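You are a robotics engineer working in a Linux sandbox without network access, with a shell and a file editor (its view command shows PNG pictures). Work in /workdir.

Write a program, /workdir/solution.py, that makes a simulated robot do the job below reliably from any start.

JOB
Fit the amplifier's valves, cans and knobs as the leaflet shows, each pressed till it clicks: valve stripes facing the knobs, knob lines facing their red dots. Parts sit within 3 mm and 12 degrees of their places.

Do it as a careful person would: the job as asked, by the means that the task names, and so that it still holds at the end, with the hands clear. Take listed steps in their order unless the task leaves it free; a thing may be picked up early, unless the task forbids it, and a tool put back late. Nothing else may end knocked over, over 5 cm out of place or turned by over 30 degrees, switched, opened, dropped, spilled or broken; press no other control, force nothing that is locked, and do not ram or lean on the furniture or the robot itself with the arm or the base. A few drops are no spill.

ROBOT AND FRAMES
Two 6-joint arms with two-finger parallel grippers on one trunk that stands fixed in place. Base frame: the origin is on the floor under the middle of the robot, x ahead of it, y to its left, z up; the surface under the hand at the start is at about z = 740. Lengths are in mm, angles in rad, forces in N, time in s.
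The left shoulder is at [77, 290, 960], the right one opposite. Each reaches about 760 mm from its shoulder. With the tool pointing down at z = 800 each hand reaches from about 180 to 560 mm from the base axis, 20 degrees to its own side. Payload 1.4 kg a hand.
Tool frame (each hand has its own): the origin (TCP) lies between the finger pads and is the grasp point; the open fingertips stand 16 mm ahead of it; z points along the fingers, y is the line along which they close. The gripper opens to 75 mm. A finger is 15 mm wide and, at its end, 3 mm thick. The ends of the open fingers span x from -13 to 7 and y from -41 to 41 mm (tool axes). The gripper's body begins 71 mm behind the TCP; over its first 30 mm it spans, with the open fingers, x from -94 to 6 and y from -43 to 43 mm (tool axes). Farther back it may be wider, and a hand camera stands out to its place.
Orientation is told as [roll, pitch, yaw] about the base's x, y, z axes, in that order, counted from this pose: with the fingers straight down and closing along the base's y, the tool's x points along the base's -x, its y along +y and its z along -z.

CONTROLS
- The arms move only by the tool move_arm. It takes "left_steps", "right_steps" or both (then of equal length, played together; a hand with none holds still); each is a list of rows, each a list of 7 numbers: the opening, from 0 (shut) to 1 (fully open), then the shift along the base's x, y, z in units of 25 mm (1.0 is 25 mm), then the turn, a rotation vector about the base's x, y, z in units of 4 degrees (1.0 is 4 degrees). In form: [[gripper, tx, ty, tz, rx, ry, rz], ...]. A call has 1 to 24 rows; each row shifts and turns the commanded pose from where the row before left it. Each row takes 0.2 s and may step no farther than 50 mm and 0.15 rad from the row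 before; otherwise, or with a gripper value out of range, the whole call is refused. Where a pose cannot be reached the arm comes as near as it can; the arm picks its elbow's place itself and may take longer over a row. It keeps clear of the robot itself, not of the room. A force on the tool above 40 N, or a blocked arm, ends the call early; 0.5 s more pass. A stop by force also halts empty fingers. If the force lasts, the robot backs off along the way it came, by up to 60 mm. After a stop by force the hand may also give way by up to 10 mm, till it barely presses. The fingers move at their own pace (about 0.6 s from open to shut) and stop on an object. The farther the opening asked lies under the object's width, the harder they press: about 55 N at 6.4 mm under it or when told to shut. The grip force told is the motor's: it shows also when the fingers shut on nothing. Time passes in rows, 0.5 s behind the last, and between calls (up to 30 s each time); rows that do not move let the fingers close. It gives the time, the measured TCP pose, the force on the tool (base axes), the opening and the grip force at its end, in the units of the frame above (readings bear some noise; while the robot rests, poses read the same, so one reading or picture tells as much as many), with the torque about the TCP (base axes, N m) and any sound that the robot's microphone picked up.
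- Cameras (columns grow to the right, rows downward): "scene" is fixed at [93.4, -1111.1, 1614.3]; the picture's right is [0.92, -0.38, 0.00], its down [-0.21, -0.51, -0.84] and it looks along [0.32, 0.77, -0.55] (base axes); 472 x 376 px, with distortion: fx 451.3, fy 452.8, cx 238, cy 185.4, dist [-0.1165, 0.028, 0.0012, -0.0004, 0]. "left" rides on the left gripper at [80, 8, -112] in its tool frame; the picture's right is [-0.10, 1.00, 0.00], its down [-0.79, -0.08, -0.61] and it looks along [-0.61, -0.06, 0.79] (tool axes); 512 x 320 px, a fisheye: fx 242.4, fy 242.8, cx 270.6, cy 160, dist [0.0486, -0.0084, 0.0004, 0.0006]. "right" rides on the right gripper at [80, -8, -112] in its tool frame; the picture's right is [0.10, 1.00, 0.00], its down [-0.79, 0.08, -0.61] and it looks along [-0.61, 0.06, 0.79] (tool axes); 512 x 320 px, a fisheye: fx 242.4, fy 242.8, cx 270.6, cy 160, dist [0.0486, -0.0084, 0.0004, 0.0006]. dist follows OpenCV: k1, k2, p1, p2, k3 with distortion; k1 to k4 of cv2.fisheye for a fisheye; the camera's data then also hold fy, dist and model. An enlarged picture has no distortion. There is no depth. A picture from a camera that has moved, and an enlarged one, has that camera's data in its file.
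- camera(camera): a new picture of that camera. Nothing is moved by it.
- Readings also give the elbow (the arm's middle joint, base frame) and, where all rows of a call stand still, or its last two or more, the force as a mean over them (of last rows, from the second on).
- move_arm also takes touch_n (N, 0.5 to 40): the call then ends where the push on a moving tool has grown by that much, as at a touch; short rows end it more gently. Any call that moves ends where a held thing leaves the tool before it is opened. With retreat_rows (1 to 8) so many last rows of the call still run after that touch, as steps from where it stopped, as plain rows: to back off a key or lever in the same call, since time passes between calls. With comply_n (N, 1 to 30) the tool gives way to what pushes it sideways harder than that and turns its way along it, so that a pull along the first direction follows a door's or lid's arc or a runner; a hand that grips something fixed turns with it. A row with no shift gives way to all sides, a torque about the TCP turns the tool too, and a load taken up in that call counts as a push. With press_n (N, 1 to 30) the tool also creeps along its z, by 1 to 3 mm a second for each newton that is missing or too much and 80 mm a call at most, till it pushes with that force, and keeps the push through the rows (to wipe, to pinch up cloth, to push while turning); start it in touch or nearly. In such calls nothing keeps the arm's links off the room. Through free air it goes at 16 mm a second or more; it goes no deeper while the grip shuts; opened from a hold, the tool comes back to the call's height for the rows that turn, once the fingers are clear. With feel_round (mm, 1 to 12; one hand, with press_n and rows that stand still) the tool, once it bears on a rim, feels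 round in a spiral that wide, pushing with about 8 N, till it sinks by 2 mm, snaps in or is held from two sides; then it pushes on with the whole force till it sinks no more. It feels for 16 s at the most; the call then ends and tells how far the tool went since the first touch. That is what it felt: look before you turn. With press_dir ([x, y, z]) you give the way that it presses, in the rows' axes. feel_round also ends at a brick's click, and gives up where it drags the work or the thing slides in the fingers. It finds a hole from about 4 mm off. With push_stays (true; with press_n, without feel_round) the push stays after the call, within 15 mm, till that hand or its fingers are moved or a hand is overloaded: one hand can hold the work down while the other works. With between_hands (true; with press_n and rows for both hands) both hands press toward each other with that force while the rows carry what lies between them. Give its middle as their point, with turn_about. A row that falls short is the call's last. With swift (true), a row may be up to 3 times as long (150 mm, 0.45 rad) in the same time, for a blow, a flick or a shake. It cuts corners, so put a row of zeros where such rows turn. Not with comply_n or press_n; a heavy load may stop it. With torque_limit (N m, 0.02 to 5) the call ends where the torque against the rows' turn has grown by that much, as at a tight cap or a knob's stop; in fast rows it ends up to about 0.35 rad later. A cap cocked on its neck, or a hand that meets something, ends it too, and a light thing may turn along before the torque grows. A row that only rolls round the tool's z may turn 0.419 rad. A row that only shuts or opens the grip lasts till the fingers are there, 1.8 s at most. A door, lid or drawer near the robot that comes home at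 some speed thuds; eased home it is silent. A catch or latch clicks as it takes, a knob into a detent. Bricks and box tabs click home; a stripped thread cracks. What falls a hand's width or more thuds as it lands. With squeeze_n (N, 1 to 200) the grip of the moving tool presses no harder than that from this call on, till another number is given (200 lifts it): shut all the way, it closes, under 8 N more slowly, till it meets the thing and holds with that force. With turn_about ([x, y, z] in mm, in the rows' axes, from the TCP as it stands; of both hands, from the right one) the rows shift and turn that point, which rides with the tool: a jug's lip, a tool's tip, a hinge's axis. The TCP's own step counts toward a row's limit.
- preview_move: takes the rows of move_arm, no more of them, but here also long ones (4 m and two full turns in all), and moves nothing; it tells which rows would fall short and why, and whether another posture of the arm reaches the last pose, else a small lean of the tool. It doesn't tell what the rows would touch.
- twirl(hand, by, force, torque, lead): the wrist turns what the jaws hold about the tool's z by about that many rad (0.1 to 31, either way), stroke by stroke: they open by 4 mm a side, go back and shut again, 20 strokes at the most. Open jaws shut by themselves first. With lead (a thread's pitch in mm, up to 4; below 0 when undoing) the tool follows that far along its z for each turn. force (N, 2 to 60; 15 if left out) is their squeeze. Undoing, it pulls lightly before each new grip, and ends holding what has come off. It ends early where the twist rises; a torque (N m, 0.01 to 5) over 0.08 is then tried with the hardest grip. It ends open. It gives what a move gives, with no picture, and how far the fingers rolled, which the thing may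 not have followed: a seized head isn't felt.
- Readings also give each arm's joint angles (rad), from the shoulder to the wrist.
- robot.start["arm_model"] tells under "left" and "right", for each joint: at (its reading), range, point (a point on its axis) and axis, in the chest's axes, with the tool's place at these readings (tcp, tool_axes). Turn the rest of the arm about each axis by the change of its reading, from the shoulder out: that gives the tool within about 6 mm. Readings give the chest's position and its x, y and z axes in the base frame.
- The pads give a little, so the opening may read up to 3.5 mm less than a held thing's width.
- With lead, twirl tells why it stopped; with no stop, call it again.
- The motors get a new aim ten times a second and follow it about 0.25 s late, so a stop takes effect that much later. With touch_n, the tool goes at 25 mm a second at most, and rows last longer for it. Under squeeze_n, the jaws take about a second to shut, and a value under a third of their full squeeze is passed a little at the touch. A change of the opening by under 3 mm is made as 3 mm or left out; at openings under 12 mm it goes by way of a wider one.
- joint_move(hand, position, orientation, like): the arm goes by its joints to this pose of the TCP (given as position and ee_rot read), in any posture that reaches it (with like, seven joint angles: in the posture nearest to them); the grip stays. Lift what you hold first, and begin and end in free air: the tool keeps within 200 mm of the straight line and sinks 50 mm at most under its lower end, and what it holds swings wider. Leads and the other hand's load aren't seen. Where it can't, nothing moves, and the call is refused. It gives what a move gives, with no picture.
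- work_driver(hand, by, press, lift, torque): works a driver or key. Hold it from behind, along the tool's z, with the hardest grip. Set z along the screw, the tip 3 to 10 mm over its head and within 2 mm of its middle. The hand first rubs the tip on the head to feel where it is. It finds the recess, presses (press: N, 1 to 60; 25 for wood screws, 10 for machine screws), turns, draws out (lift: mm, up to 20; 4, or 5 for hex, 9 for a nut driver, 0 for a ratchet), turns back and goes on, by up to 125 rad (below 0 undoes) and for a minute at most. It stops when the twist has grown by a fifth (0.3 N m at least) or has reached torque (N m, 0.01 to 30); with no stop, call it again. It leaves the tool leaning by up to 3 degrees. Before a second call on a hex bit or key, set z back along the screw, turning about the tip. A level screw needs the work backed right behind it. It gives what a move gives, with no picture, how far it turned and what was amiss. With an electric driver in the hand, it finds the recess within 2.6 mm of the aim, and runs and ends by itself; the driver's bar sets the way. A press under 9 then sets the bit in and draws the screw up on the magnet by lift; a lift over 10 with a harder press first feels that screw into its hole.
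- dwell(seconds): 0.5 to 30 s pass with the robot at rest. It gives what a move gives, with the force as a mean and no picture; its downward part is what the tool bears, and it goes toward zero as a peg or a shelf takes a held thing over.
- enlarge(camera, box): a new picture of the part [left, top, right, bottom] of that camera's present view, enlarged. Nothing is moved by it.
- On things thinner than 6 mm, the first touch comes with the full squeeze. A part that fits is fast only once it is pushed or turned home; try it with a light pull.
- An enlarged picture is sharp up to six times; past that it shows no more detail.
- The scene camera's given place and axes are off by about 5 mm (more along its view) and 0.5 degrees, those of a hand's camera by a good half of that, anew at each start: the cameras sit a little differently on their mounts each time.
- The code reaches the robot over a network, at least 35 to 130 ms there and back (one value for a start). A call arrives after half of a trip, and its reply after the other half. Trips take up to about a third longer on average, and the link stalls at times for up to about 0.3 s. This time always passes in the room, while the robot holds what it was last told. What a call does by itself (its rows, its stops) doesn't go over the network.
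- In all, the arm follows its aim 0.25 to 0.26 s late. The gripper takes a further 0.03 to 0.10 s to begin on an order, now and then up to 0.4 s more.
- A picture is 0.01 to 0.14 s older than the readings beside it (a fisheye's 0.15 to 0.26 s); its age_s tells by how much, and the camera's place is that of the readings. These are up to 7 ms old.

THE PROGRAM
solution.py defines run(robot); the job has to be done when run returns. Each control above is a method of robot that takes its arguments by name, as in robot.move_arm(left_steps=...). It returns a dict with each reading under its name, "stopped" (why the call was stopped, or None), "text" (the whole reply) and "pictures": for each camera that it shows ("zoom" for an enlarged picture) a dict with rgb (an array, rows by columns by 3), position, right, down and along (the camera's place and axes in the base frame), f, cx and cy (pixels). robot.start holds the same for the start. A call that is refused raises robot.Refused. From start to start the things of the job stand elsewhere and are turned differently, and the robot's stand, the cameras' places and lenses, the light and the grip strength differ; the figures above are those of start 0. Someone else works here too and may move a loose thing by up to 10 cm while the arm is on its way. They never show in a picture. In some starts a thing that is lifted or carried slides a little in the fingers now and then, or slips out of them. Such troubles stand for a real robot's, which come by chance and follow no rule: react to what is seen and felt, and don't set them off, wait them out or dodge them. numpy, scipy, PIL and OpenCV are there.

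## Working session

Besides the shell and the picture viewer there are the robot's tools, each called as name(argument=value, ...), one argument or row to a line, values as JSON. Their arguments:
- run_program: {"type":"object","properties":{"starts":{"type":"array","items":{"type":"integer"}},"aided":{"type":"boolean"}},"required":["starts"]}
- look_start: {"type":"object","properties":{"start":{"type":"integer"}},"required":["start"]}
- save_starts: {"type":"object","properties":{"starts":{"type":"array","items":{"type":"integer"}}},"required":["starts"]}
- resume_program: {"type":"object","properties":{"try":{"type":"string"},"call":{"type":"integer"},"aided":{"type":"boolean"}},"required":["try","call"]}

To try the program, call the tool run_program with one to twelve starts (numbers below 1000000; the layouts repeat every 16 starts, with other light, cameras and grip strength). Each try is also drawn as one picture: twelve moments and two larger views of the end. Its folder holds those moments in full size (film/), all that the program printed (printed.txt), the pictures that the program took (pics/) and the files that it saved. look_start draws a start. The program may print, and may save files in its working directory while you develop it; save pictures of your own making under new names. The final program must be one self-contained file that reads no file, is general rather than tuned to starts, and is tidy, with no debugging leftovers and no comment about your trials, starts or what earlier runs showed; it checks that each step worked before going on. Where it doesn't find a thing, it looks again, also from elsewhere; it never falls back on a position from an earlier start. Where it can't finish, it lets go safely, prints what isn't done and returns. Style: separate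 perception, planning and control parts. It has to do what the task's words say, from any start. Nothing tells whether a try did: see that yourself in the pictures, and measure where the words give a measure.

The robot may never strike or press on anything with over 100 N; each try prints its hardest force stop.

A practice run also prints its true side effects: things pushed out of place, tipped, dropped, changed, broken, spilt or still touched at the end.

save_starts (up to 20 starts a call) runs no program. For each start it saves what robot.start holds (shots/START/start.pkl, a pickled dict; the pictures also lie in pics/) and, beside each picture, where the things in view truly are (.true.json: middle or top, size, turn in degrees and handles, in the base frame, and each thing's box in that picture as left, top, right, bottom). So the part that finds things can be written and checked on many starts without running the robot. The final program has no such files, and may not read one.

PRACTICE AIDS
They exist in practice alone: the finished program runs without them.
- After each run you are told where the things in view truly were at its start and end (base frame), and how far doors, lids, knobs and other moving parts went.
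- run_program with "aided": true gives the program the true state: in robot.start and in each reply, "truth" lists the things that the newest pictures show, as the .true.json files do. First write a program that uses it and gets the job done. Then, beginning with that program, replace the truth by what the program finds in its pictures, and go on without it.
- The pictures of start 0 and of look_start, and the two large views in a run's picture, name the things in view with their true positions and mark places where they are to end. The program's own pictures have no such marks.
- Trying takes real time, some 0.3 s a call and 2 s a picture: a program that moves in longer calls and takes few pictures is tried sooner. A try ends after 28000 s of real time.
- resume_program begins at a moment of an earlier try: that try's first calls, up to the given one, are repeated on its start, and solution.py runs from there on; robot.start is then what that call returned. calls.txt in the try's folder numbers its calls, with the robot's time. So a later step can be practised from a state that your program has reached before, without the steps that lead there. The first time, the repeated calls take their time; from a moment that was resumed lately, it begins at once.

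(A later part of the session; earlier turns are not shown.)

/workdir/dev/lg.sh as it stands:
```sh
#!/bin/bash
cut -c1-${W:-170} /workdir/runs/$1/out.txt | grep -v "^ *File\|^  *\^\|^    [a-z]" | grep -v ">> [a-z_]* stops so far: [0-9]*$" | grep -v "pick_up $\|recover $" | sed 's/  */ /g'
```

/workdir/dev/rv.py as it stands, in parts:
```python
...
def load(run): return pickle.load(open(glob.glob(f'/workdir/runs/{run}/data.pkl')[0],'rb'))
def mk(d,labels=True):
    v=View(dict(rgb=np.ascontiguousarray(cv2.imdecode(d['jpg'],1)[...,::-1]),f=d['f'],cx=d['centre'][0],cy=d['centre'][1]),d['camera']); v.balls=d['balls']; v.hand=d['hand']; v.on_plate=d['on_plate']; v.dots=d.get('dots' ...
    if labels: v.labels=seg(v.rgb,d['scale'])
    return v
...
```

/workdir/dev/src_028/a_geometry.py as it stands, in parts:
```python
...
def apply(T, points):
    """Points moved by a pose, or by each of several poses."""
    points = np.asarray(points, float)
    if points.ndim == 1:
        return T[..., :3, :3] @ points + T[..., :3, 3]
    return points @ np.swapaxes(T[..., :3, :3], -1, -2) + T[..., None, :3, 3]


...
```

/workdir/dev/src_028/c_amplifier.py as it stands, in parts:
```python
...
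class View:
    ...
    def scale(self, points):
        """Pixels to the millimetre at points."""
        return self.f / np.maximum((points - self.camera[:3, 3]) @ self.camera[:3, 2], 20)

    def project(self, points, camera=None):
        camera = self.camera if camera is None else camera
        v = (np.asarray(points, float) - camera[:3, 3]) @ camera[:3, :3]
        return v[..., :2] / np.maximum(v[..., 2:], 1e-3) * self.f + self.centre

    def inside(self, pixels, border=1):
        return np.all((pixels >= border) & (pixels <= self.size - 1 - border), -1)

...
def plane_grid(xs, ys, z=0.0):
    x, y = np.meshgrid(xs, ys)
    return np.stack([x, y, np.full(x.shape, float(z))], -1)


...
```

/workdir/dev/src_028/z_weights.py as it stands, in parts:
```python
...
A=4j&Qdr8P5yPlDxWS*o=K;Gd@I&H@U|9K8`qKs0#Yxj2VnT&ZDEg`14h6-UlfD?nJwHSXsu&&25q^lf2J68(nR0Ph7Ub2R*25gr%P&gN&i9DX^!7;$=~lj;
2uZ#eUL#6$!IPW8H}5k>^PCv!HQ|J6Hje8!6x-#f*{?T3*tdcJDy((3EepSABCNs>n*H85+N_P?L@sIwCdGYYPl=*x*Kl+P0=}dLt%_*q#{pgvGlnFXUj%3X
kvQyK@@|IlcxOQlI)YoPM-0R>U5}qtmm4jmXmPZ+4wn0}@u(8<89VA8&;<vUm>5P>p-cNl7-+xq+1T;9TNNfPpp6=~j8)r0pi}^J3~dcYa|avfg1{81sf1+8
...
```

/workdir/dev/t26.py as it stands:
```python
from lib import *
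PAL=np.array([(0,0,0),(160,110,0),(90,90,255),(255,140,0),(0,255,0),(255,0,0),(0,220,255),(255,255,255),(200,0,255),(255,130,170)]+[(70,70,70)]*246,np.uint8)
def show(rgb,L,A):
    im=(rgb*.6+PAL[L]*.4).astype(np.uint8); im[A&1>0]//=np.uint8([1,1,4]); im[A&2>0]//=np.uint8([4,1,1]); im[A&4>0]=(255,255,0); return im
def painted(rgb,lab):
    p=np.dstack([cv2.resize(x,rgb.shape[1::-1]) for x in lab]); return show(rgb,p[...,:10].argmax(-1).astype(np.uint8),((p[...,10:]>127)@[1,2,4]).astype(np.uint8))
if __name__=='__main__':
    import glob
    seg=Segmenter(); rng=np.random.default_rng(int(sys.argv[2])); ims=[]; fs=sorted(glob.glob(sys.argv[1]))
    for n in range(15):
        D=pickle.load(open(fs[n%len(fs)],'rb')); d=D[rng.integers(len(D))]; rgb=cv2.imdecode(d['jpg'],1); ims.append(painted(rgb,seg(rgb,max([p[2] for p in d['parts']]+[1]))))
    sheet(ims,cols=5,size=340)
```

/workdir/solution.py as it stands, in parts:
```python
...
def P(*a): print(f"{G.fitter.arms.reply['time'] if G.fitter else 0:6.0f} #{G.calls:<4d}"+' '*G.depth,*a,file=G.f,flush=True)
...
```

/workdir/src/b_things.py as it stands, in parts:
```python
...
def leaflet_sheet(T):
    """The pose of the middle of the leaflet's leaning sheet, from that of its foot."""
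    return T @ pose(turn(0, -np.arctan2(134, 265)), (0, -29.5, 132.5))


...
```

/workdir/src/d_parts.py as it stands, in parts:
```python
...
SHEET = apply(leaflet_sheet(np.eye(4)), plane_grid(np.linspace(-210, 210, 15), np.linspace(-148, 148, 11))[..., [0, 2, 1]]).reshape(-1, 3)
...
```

```bash
cd /workdir/runs; python - <<'E'
import glob,re,pickle,numpy as np
for f in sorted(glob.glob('03[01]_start*/out.txt')):
    D=pickle.load(open(f.replace('out.txt','data.pkl'),'rb')); A=np.linalg.inv(D['amp']); out=[]; last=None; src=None
    for l in open(f):
        m=re.search(r'examine screening can (\w+) \[(.*)\]',l)
        if m: src=np.array(m.group(2).split(),float); 
        if 'examine ' in l and 'screening' not in l: src=None
        if src is not None and 'push: 25N' in l and 'xy' in l:
            xy=np.array(l[l.index('[')+1:l.index(']')].split(),float); out.append(f"| {src[:2].round()}->{(A@[*xy,0,1])[0]:.0f}")
        if src is not None and 'snap' in l: out.append('SNAP')
    print(f[:11],round(np.degrees(np.arctan2(D['amp'][1,0],D['amp'][0,0]))),*out)
    
E
```

```text
030_start64 176
030_start65 -87 SNAP SNAP
030_start66 -3 SNAP SNAP
030_start67 -87
030_start68 -4 SNAP SNAP
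030_start69 173 SNAP SNAP
030_start70 -90
030_start71 3
030_start72 1 SNAP SNAP
030_start73 -13
030_start74 -24 SNAP SNAP
030_start75 -4 SNAP SNAP
031_start76 -3 | [ 606. -161.]->39 SNAP | [535. 217.]->-42 SNAP
031_start77 -15 | [ 400. -206.]->30 SNAP | [675. 258.]->-51 SNAP
031_start78 -90 | [532. 331.]->-36 SNAP SNAP | [554. -79.]->45
031_start79 7 SNAP | [ 507. -129.]->33 | [473. 178.]->-45 SNAP
031_start80 176 | [ 488. -256.]->-29 | [481. -73.]->-34 | [481. -73.]->-32 | [464. 132.]->47 | [401. -68.]->47 | [401. -68.]->46 | [401. -68.]->47 | [401. -68.]->46
031_start82 -3 SNAP | [512. 192.]->-38 | [ 692. -239.]->43 SNAP
031_start83 -87 | [ 472. -142.]->-42 | [454. 121.]->-41 | [454. 121.]->-43 | [454. 121.]->-41 | [454. 121.]->-44 | [454. 121.]->-40 | [454. 121.]->-44 | [454. 121.]->-46
031_start85 173 SNAP | [ 536. -247.]->33 | [443. 226.]->-48 SNAP
031_start86 -90 SNAP | [ 471. -341.]->34 SNAP | [529. 140.]->-44
031_start87 3 | [513. 318.]->-49 SNAP | [544. -10.]->28 SNAP
031_start89 -13 | [490. 218.]->-43 SNAP | [ 690. -238.]->35 SNAP
031_start91 -4 SNAP | [523. 190.]->-45 | [ 609. -214.]->39 SNAP
```

```bash
cd /workdir/runs; python - <<'E'
import glob,re,pickle,numpy as np
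for f in sorted(glob.glob('02[4-9]_start*/data.pkl')+glob.glob('030_start*/data.pkl')):
    D=pickle.load(open(f,'rb')); 
    if D.get('amp') is None: continue
    A=np.linalg.inv(D['amp']); out=[]; seen=None
    for v in D['views']:
        if not v['truth']: continue
        c=[(t.get('id',t.get('body')),np.array(t['centre'])) for t in v['truth'] if t['name']=='screening can']
        if len(c)==2:
            s=' '.join(f"amp{(A@[*p,1])[0]:.0f}" if abs(abs((A@[*p,1])[0])-40)<4 and abs((A@[*p,1])[1]+6)<4 and p[2]<834 else '-' for _,p in c)
            if s!=seen and s!='- -': out.append(s+f" f{sum(k=='screening can' for k,_ in v['fitted'])}"); seen=s
            if not out and s=='- -': first=[p.round() for _,p in c]
    print(f[:11],round(np.degrees(np.arctan2(D['amp'][1,0],D['amp'][0,0]))),[int(p[1]) for p in first],out[:5])
print([t for t in v['truth'] if t['name']=='screening can'])
E
ls ../view ../start0/pics
```

```text
024_start0/ 176 [137, -260] []
024_start11 -4 [15, -225] ['amp-40 - f1', 'amp-40 amp40 f2']
024_start2/ -3 [-3, -238] ['amp-40 - f1', 'amp-40 amp40 f2']
024_start5/ 173 [225, 23] ['- amp40 f1', 'amp-39 amp40 f2']
028_start69 173 [227, -246] []
028_start75 -4 [186, -219] []
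030_start64 176 [42, -77] []
030_start65 -87 [50, -196] ['amp-40 - f1', 'amp-40 amp40 f2']
030_start66 -3 [-3, -238] ['amp-40 - f1', 'amp-40 amp40 f2']
030_start67 -87 [322, 117] []
030_start68 -4 [34, -228] ['amp-40 - f1', 'amp-40 amp40 f2']
030_start69 173 [225, 23] ['- amp40 f1', 'amp-39 amp40 f2']
030_start70 -90 [135, -345] []
030_start71 3 [317, -11] []
030_start72 1 [29, -142] ['amp-40 - f1', 'amp-40 amp40 f2']
030_start73 -13 [219, -234] []
030_start74 -24 [21, -196] ['amp-40 - f1', 'amp-40 amp40 f2']
030_start75 -4 [11, -225] ['amp-40 - f1', 'amp-40 amp40 f2']
[{'name': 'screening can', 'centre': [470.0, 14.0, 830.0], 'size': [44.0, 44.0, 69.0], 'yaw': -56.0, 'tilt': 0, 'foot_top_z': [795.0, 864.0]}, {'name': 'screening can', 'centre': [549.0, 8.0, 830.0], 'size': [44.0, 44.0, 69.0], 'yaw': -149.0, 'tilt': 0, 'foot_top_z': [795.0, 864.0]}]
../start0/pics:
000_left.json
000_left.png
000_right.json
000_right.png
000_scene.json
000_scene.png

../view:
a.png
b.png
scenes0.png
scenes1.png
scenes2.png
scenes3.png
```

View /workdir/start0/pics/000_scene.png

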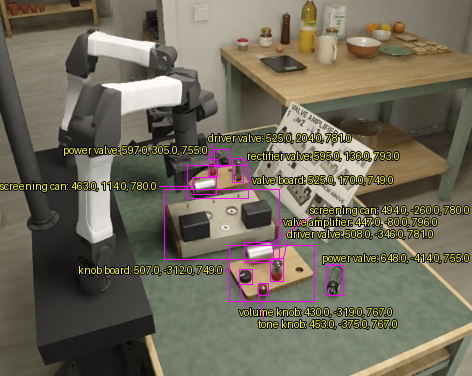

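```bash
cd /workdir/dev; cat > t67.py <<'E'
from rv import *
best=[]
for run in ('031_start80','031_start83','031_start76','031_start91'):
    D=load(run)
    for i,d in enumerate(D['views'][:45]):
        L=D['views'][-1]['leaflet']; v=mk(d,False); P=apply(L,SHEET); ins=v.inside(v.project(P)).mean()
        if ins>.7: best.append((ins*v.scale(P.mean(0)),run,i,v,L))
best.sort(key=lambda b:-b[0]); ims=[]
for _,run,i,v,L in best[:2]:
    g=plane_grid(np.linspace(-215,215,860),np.linspace(152,-152,608))[...,[0,2,1]]; px=v.project(apply(leaflet_sheet(L),g)).astype(np.float32); ims.append(cv2.remap(v.rgb,px[...,0].T,px[...,1].T,cv2.INTER_CUBIC)); print(run,i,_)
cv2.imwrite('../view/a.png',np.hstack(ims)[...,::-1])
E
python t67.py; ls ../runs | head -30
```

```text
031_start80 14 0.8187975696890264
031_start80 27 0.8141375546526675
002_start1
003_start1
005_start1
006_start1
007_start13
007_start2
008_start10
009_start10
010_start10
010_start11
011_start11
012_start11
013_start11
014_start11
015_start11
015_start6
016_start32
016_start33
016_start34
016_start35
016_start36
016_start37
016_start38
016_start39
017_start40
017_start41
017_start42
017_start44
017_start45
017_start46
```

View /workdir/view/a.png

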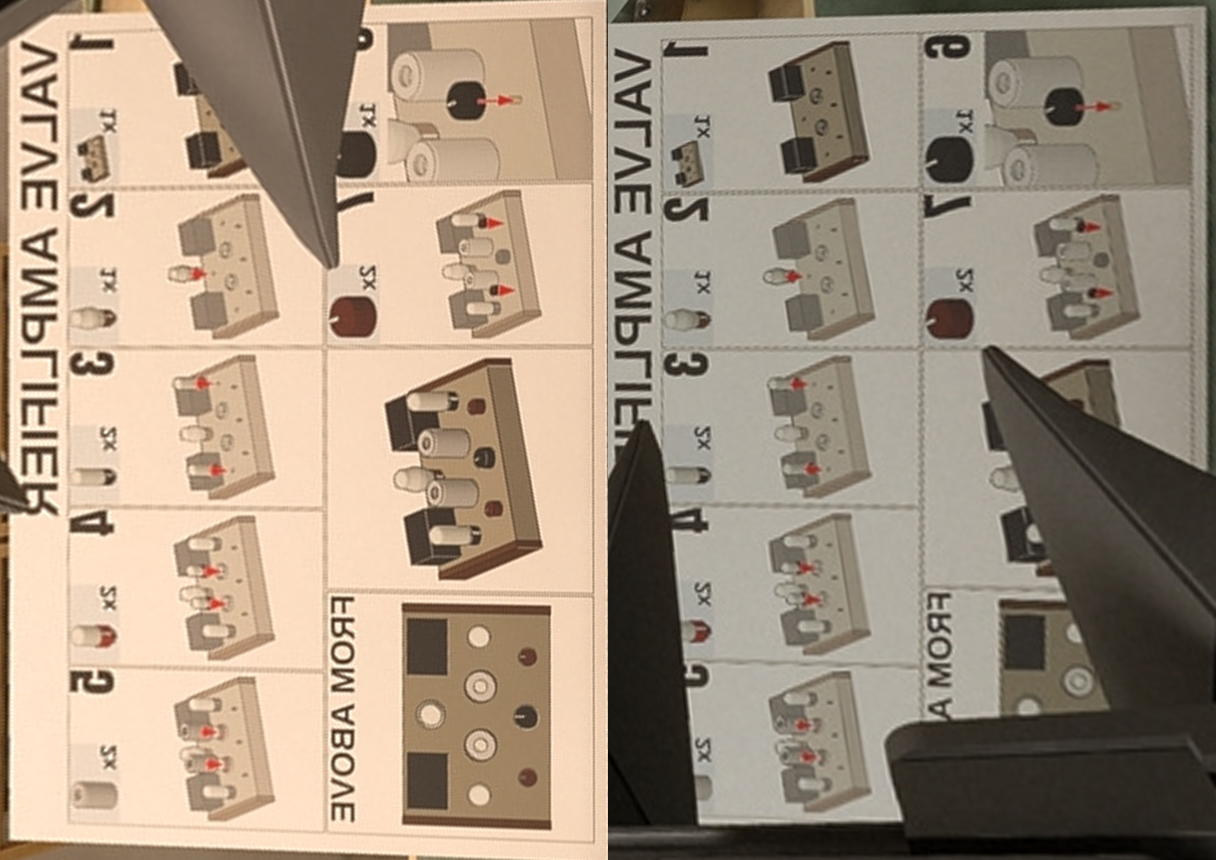

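```bash
cd /workdir; W=200 dev/lg.sh 031_start76 | grep -v "vs edges" | sed -n '/examine tone/,$p' | head -60
```

```text
 1273 #627 examine tone knob right [ 476.2 -305.1 749. ]
 1290 #634 examine: v[167, 168, 169] [ 475.9 -305.2 748.9] err[-2. 0.5 -0.1] tilt 0/0 roll -1 oriented True n=2
 1299 #638 sight_in: v170 shift [-0. -0. -0.1] err[-2. 0.4 -0.3] tilt 0/0 roll -1
 1311 #645 grip: width 24.0 miss [-1.3 -0.6 0.2]
 1313 #647 fit_held: v[(171, 'r0')] play 1 d[ 0. -0. -0.1 -0.1 0.1] score 0.76 sight 0.97 err[-2. 0.9 0.2] tilt 0/0 roll -1
 1313 #647 inspect: oriented True 1.00
 1313 #647 fit tone knob right z [ 6.9 1.5 -7.1] cost 2.7
 1334 #657 approach: anchor (175, 0)
 1334 #659 fit_held: v[(176, 'r8'), (177, 'l0')] play 3 d[ 0.2 -0.5 0.4 -0.6 -0.3] score 0.77 sight 1.38 err[ 0.1 0.3 -0.2] tilt 1/1 roll -1
 1337 #663 fit_held: v[(178, 'r8'), (179, 'l0')] play 1.5 d[-0.3 -0.3 -0.2 0.1 0.1] score 0.59 sight 1.35 err[ 0.3 0.3 -0.2] tilt 1/1 roll -1
 1343 #666 let_in: True (16: z16.9 [0.5 0.5]) (5: z5.4 [ 1.2 -0.4]) (0: z2.1 [1.1 0.1])
 1343 #667 >> move_arm heard: snap
 1346 #667 push: 25N z -0.1 xy [593.1 -45.6]
 1350 #669 examine tone knob left [449.5 223.4 747.7]
 1364 #677 examine: v[180, 181, 182] [449.6 222.4 748.4] err[ 1.7 1.3 -0.6] tilt 0/0 roll -1 oriented True n=1
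 1370 #680 sight_in: v183 shift [-0.5 -0.3 0.2] err[ 1.2 1. -0.4] tilt 0/0 roll -1
 1383 #688 grip: width 23.6 miss [ 0.6 -1.1 -0.3]
 1385 #690 fit_held: v[(184, 'l0')] play 1 d[ 2.1 -3.8 -5.4 16.7 9.7] score 0.83 sight 1.00 err[ 5.4 2.4 -5.4] tilt 19/0 roll 2
 1385 #690 inspect: oriented True 1.00
 1385 #690 fit tone knob left z [ 6.7 3.5 -6.5] cost 2.0
 1401 #698 approach: anchor (186, 11)
 1401 #700 fit_held: v[(187, 'l8'), (188, 'r11')] play 3 d[-2.3 3.6 3.5 -7.8 -4.9] score 0.77 sight 1.56 err[1. 0.8 0.3] tilt 9/19
 1410 #706 fit_held: v[(189, 'l8'), (190, 'r11')] play 1.5 d[-0.2 1.1 0.6 -4.5 -0.6] score 0.80 sight 1.46 err[0.1 0.8 0.5] tilt 5/11 roll 23
 1410 #706 mark was off -23 tone knob
 1416 #709 let_in: True (16: z14.9 [-0.5 -0.4]) (5: z6.3 [ 0.2 -0.7]) (0: z1.9 [ 0.2 -0.4])
 1419 #711 >> move_arm heard: snap
 1422 #711 push: 25N z 0.3 xy [430.3 -36.2]
 1426 #713 review 
 1456 #726 cpu 192 views 195
```

```bash
cd /workdir; W=200 dev/lg.sh 031_start79 | grep -v "vs edges" | sed -n '/examine tone/,$p' | head -50; grep -H "mark was off" runs/031*/out.txt | cut -c1-120
```

```text
 1366 #681 examine tone knob left [457.9 323.3 766.3]
 1387 #688 examine: v[186, 187, 188] [457.4 323.1 767.3] err[-0.6 0.7 0.3] tilt 0/0 roll -0 oriented True n=2
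 1397 #693 sight_in: v189 shift [ 0.7 -0.5 -1.2] err[ 0.1 0.2 -0.9] tilt 0/0 roll -0
 1409 #700 grip: width 23.6 miss [-0.2 0.5 2.1]
 1412 #702 fit_held: v[(190, 'l0')] play 1 d[-0.2 0.4 0.3 0.1 0. ] score 0.98 sight 1.00 err[ 0.1 1.3 -1.8] tilt 0/0 roll 1
 1412 #702 mark was off -7 tone knob
 1412 #702 inspect: oriented True 1.00
 1412 #702 fit tone knob left z [ 0. 0. -10.] cost 1.5
 1435 #711 approach: anchor (192, 17)
 1435 #713 fit_held: v[(193, 'l5'), (194, 'r17')] play 3 d[-0.4 0.7 1.6 0.3 0.2] score 0.96 sight 1.99 err[ 0.2 0.8 -0.1] tilt 1/0 roll 8
 1439 #717 fit_held: v[(195, 'l4'), (196, 'r17')] play 1.5 d[ 1. -1.5 -0.2 -0.3 -0.1] score 0.94 sight 1.81 err[-0.2 0.4 -0.6] tilt 0/1 roll 3
 1448 #722 let_in: True (16: z13.8 [0.1 0.8]) (14: z12.3 [-0.7 1.1]) (14: z15.5 [ 0.7 -0.9]) (5: z7.8 [ 0.5 -0.9]) (0: z1.4 [-0.5 -1.2])
 1451 #723 push: 25N z 1.4 xy [410.1 -35.7]
 1451 #724 >> move_arm heard: snap
 1454 #724 push: 30N z -0.0 xy [411.4 -34.9]
 1457 #726 examine tone knob right [ 469.2 -207.4 766.5]
 1478 #735 examine: v[197, 198, 199] [ 468.9 -207.6 766.9] err[ 0. -0.1 -0.1] tilt 0/0 roll -2 oriented True n=1
 1484 #738 sight_in: v200 shift [ 0.1 0.6 -0.7] err[ 0.2 0.6 -0.8] tilt 0/0 roll -2
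 1497 #746 grip: width 23.9 miss [ 0. -1.3 0.8]
 1499 #748 fit_held: v[(201, 'r0')] play 1 d[ 2.5 -8.4 -1.2 33.8 9.2] score 0.71 sight 0.98 err[ 7.2 -3.2 -1.4] tilt 35/0 roll 0
 1499 #748 inspect: oriented True 1.00
 1499 #748 plan_meeting: 9.9
 1499 #748 hand_over right
 1516 #757 fit_held: v[(202, 'r0'), (203, 'l0'), (204, 'l0')] play 3 d[-2. 4.3 1.6 -2.9 -1.1] score 0.89 sight 2.87 err[ 1.2 -3.3 -4. ] tilt 110/81
 1531 #765 hand_over: width 28.9
 1531 #766 fit_held: v[(205, 'l0')] play 1 d[ 0.9 0.1 -0.7 -0.3 0.4] score 0.82 sight 1.00 err[ 2.2 -2.4 -2.2] tilt 109/81
 1531 #766 inspect: oriented True 0.99
 1531 #766 plan_meeting: 6.7
 1531 #766 hand_over left
 1541 #773 fit_held: v[(206, 'l0'), (207, 'r0'), (208, 'r13')] play 3 d[-0.6 -0.4 -4. -0.8 2.4] score 0.82 sight 2.56 err[ 0. -0.3 -0.1] tilt 91/79
 1559 #783 hand_over: width 24.3
 1559 #784 fit_held: v[(209, 'r7')] play 1 d[ 0.1 -0. 0.4 -1.2 -0.6] score 0.87 sight 1.00 err[ 0.3 -0.6 0.2] tilt 91/79
 1559 #784 inspect: oriented True 1.00
 1559 #784 plan_meeting: 10.8
 1559 #784 hand_over right
 1571 #793 fit_held: v[(210, 'r4'), (211, 'l0'), (212, 'l0')] play 3 d[-0.4 0.3 1.3 -9.4 8.1] score 0.92 sight 3.00 err[ 0.8 -1.6 -1.2] tilt 87/78
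 1590 #801 hand_over: width 24.3
 1590 #802 fit_held: v[(213, 'l0')] play 1 d[-1. 0.3 0.2 -0.3 -0.5] score 0.82 sight 0.99 err[-1.7 4.1 1.1] tilt 88/83
 1590 #802 inspect: oriented True 1.00
 1590 #802 plan_meeting: 7.2
 1590 #802 hand_over left
 1604 #809 fit_held: v[(214, 'l0'), (215, 'r0'), (216, 'r0')] play 3 d[-2.4 -0.3 5.8 3.1 6.5] score 0.89 sight 2.86 err[ 0.3 -1.4 -0.5] tilt 83/85
 1624 #821 hand_over: width 23.9
 1624 #822 fit_held: v[(217, 'r0')] play 1 d[-0. 0. -0.7 0.6 0.2] score 0.94 sight 0.97 err[-0.2 -0.3 0.1] tilt 83/85
 1624 #822 inspect: oriented True 0.99
 1624 #822 fit tone knob right z [ 4.7 1.9 -8.6] cost 2.1
 1640 #831 approach: anchor (220, 10)
 1640 #833 fit_held: v[(221, 'r8'), (222, 'l10')] play 3 d[-0.3 -0.6 -0.3 1.3 -0. ] score 0.80 sight 1.51 err[0.1 0.4 0.3] tilt 2/3 roll 42
 1640 #833 mark was off -42 tone knob
 1648 #840 fit_held: v[(223, 'r7'), (224, 'l10')] play 1.5 d[-0.4 -0.2 -0.2 0.2 0.1] score 0.80 sight 1.48 err[-0.7 1. -0. ] tilt 0/1 roll 42
runs/031_start76/out.txt:   138 #61     mark was off 14 volume knob
runs/031_start76/out.txt:   216 #82     mark was off -7 tone knob
runs/031_start76/out.txt:  1410 #706    mark was off -23 tone knob
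runs/031_start77/out.txt:   135 #63     mark was off 12 tone knob
runs/031_start77/out.txt:   814 #408    mark was off -6 driver valve
runs/031_start77/out.txt:   823 #415    mark was off -7 driver valve
runs/031_start79/out.txt:   151 #66     mark was off 8 tone knob
runs/031_start79/out.txt:   151 #66     mark was off 11 driver valve
runs/031_start79/out.txt:   414 #188    mark was off 11 driver valve
runs/031_start79/out.txt:  1412 #702    mark was off -7 tone knob
runs/031_start79/out.txt:  1640 #833    mark was off -42 tone knob
runs/031_start79/out.txt:  1648 #840    mark was off -42 tone knob
runs/031_start80/out.txt:   165 #72     mark was off 7 tone knob
runs/031_start83/out.txt:   144 #65     mark was off -10 power valve
runs/031_start83/out.txt:   144 #65     mark was off -10 volume knob
runs/031_start83/out.txt:   185 #72     mark was off -10 power valve
runs/031_start85/out.txt:   145 #61     mark was off 7 rectifier valve
runs/031_start85/out.txt:   145 #61     mark was off 18 tone knob
runs/031_start85/out.txt:   226 #87     mark was off 18 tone knob
runs/031_start85/out.txt:   226 #87     mark was off 6 rectifier valve
runs/031_start86/out.txt:   138 #62     mark was off 7 tone knob
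runs/031_start87/out.txt:   504 #217    mark was off 10 power valve
runs/031_start87/out.txt:   509 #222    mark was off 10 power valve
runs/031_start89/out.txt:   159 #72     mark was off -9 tone knob
runs/031_start91/out.txt:   142 #64     mark was off 15 tone knob
```

```bash
cd /workdir/dev; cat rv2.py | head -30; R=031 python rv2.py 6 260 n+pw 76:184,187,188 79:201,221,222 79:202,217,220; W=200 ./lg.sh 031_start87 | grep -v "vs edges" | sed -n '/examine power/,$p' | head -32
```

```text
"""python rv2.py cols size mode RUN:idx,idx ..."""
from rv import *
cols,size,mode=int(sys.argv[1]),int(sys.argv[2]),sys.argv[3]; ims=[]; labs=[]
for a in sys.argv[4:]:
    run,idx=a.split(':'); D=load(run if '_' in run else '*_start'+run) if '_' in run else load(os.environ.get('R','030')+'_start'+run)
    for i in eval('['+idx+']'):
        d=D['views'][i]; v=mk(d); g=(255*(v.rgb/255.)**.7).astype(np.uint8)
        for m in mode.split('+'):
            im=painted(g,v.labels) if 'p' in m else g.copy()
            if 'w' in m:
                if d['held']: wire(v,KN[d['held'][1]],d['held'][3]@inverse(d['held'][2]),im,(255,255,0))
                for n,T,_ in d['loose']:
                    if v.scale(T[:3,3])<6: wire(v,KN[n],T,im,(0,255,0))
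            ims.append(im); labs.append(f"{run[-2:]}:{i} {d['hand'][0]} {d['tag'].split('/')[-1]}")
sheet(ims,cols=cols,size=size,labels=labs)
 401 #165 examine power valve left [534.1 501.8 754.5]
 418 #173 examine: v[54, 55, 56] [534.7 502.8 754.9] err[-3.4 1. 0. ] tilt 91/90 oriented False n=8
 428 #176 sight_in: v57 shift [-0.1 0.2 0.1] err[-3.5 1.2 0.1] tilt 91/90
 437 #181 grip: width 28.6 miss [-0.2 -0.6 0.5]
 439 #183 fit_held: v[(58, 'l0')] play 1 d[-0.1 0. -0.1 -0.1 -0.1] score 0.92 sight 1.00 err[-2.6 1.8 -0.6] tilt 90/90
 455 #190 fit_held: v[(59, 'l13'), (60, 'r0')] play 2 d[-1.5 0.2 0.4 0.1 -1.4] score 0.91 sight 2.00 err[-0.2 -0.8 0.2] tilt 50/50
 455 #190 inspect: oriented True 1.00
 455 #190 plan_meeting: 4.7
 455 #190 hand_over left
 469 #197 fit_held: v[(61, 'l16'), (62, 'r0'), (63, 'r0')] play 3 d[ 0.2 -1.1 -0.4 0.4 0.9] score 0.89 sight 2.68 err[-0.9 0.1 -0.4] tilt 83/83
 486 #207 hand_over: width 28.4
 486 #208 fit_held: v[(64, 'r0')] play 1 d[ 0.3 0. -0.1 0.2 -0.3] score 0.84 sight 1.00 err[-0.9 0.3 -1.3] tilt 83/83
 486 #208 inspect: oriented True 1.00
 486 #208 fit power valve right z [ -0. 0. -10.] cost 1.0
 504 #215 approach: anchor (66, 15)
 504 #217 fit_held: v[(67, 'r30'), (68, 'l18')] play 3 d[-0.2 -0.6 0.6 -0. -0.4] score 0.93 sight 1.88 err[-0.6 -1. 0.8] tilt 1/1 roll -9
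 504 #217 mark was off 10 power valve
 509 #222 fit_held: v[(69, 'r28'), (70, 'l19')] play 1.5 d[ 0.2 0.2 -0.4 0.1 -0.1] score 0.94 sight 1.80 err[-0.5 -0.8 0.8] tilt 0/0 roll -9
 509 #222 mark was off 10 power valve
 518 #227 let_in: True (18: z15.0 [-1. -1.7]) (16: z15.3 [-1.2 -0.8]) (16: z15.3 [-1.6 -0.5]) (7: z7.7 [-1.5 0.4]) (0: z1.7 [-1. 0.8])
 521 #228 push: 25N z 1.5 xy [326. 101.5]
 521 #229 >> move_arm heard: snap
 524 #229 push: 30N z 0.6 xy [328.4 99.6]
 527 #231 examine power valve right [ 675.1 -217.4 751.6]
 545 #239 examine: v[71, 72, 73] [ 673.5 -218.8 754.6] err[ 4.7 1.4 -0.4] tilt 90/90 oriented True n=7
 555 #242 sight_in: v74 shift [-0.1 0.5 -0.7] err[ 4.6 1.9 -1. ] tilt 90/90
 567 #249 grip: width 29.2 miss [ 0.5 -0.1 1.3]
 569 #251 fit_held: v[(75, 'r0')] play 1 d[-0.2 0.3 0.6 -0.2 0.2] score 0.85 sight 1.00 err[4.9 2.4 0.9] tilt 91/91
 584 #259 fit_held: v[(76, 'r0'), (77, 'l0')] play 2 d[-0.4 0.5 0.5 -0.2 0.1] score 0.90 sight 1.91 err[ 0.8 -2. -1.3] tilt 85/85
 584 #259 inspect: oriented True 1.00
 584 #259 plan_meeting: 4.8
 584 #259 hand_over right
```

View /workdir/view/a.png

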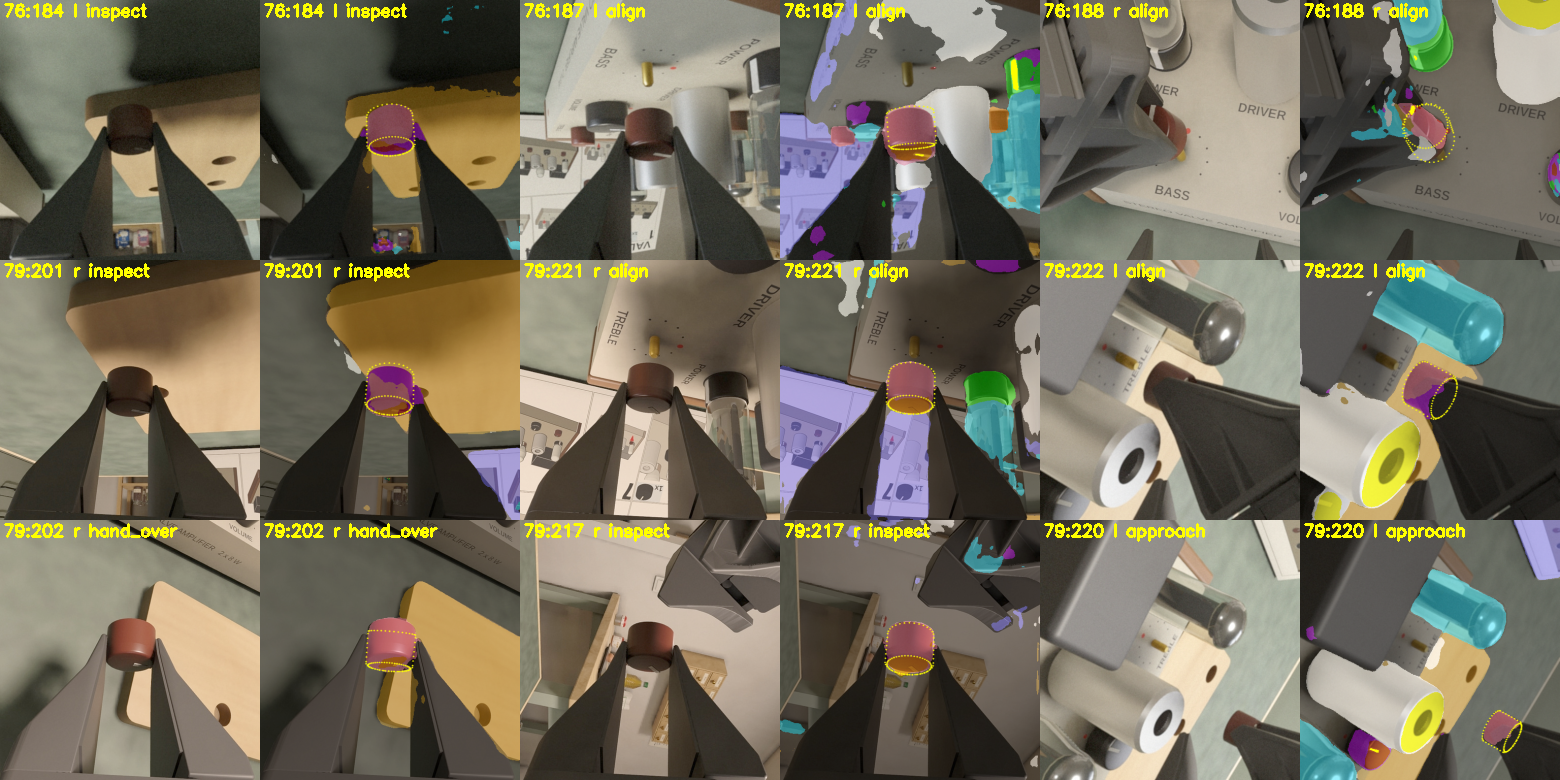

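```bash
cd /workdir; tail -3 dev/net6.log; wc -l src/*.py
```

```text
13000 3820 [0.3371 0.0115 0.0085 0.0046]
13500 3917 [0.3163 0.0105 0.0084 0.0045]
14000 4011 [0.3237 0.0105 0.0091 0.0041]
    16 src/0_head.py
   164 src/a_geometry.py
   153 src/b_things.py
   299 src/c_amplifier.py
   442 src/d_parts.py
   140 src/d_scene.py
   556 src/e_planning.py
   156 src/f_control.py
   597 src/g_job.py
  1357 src/z_weights.py
  3880 total
```

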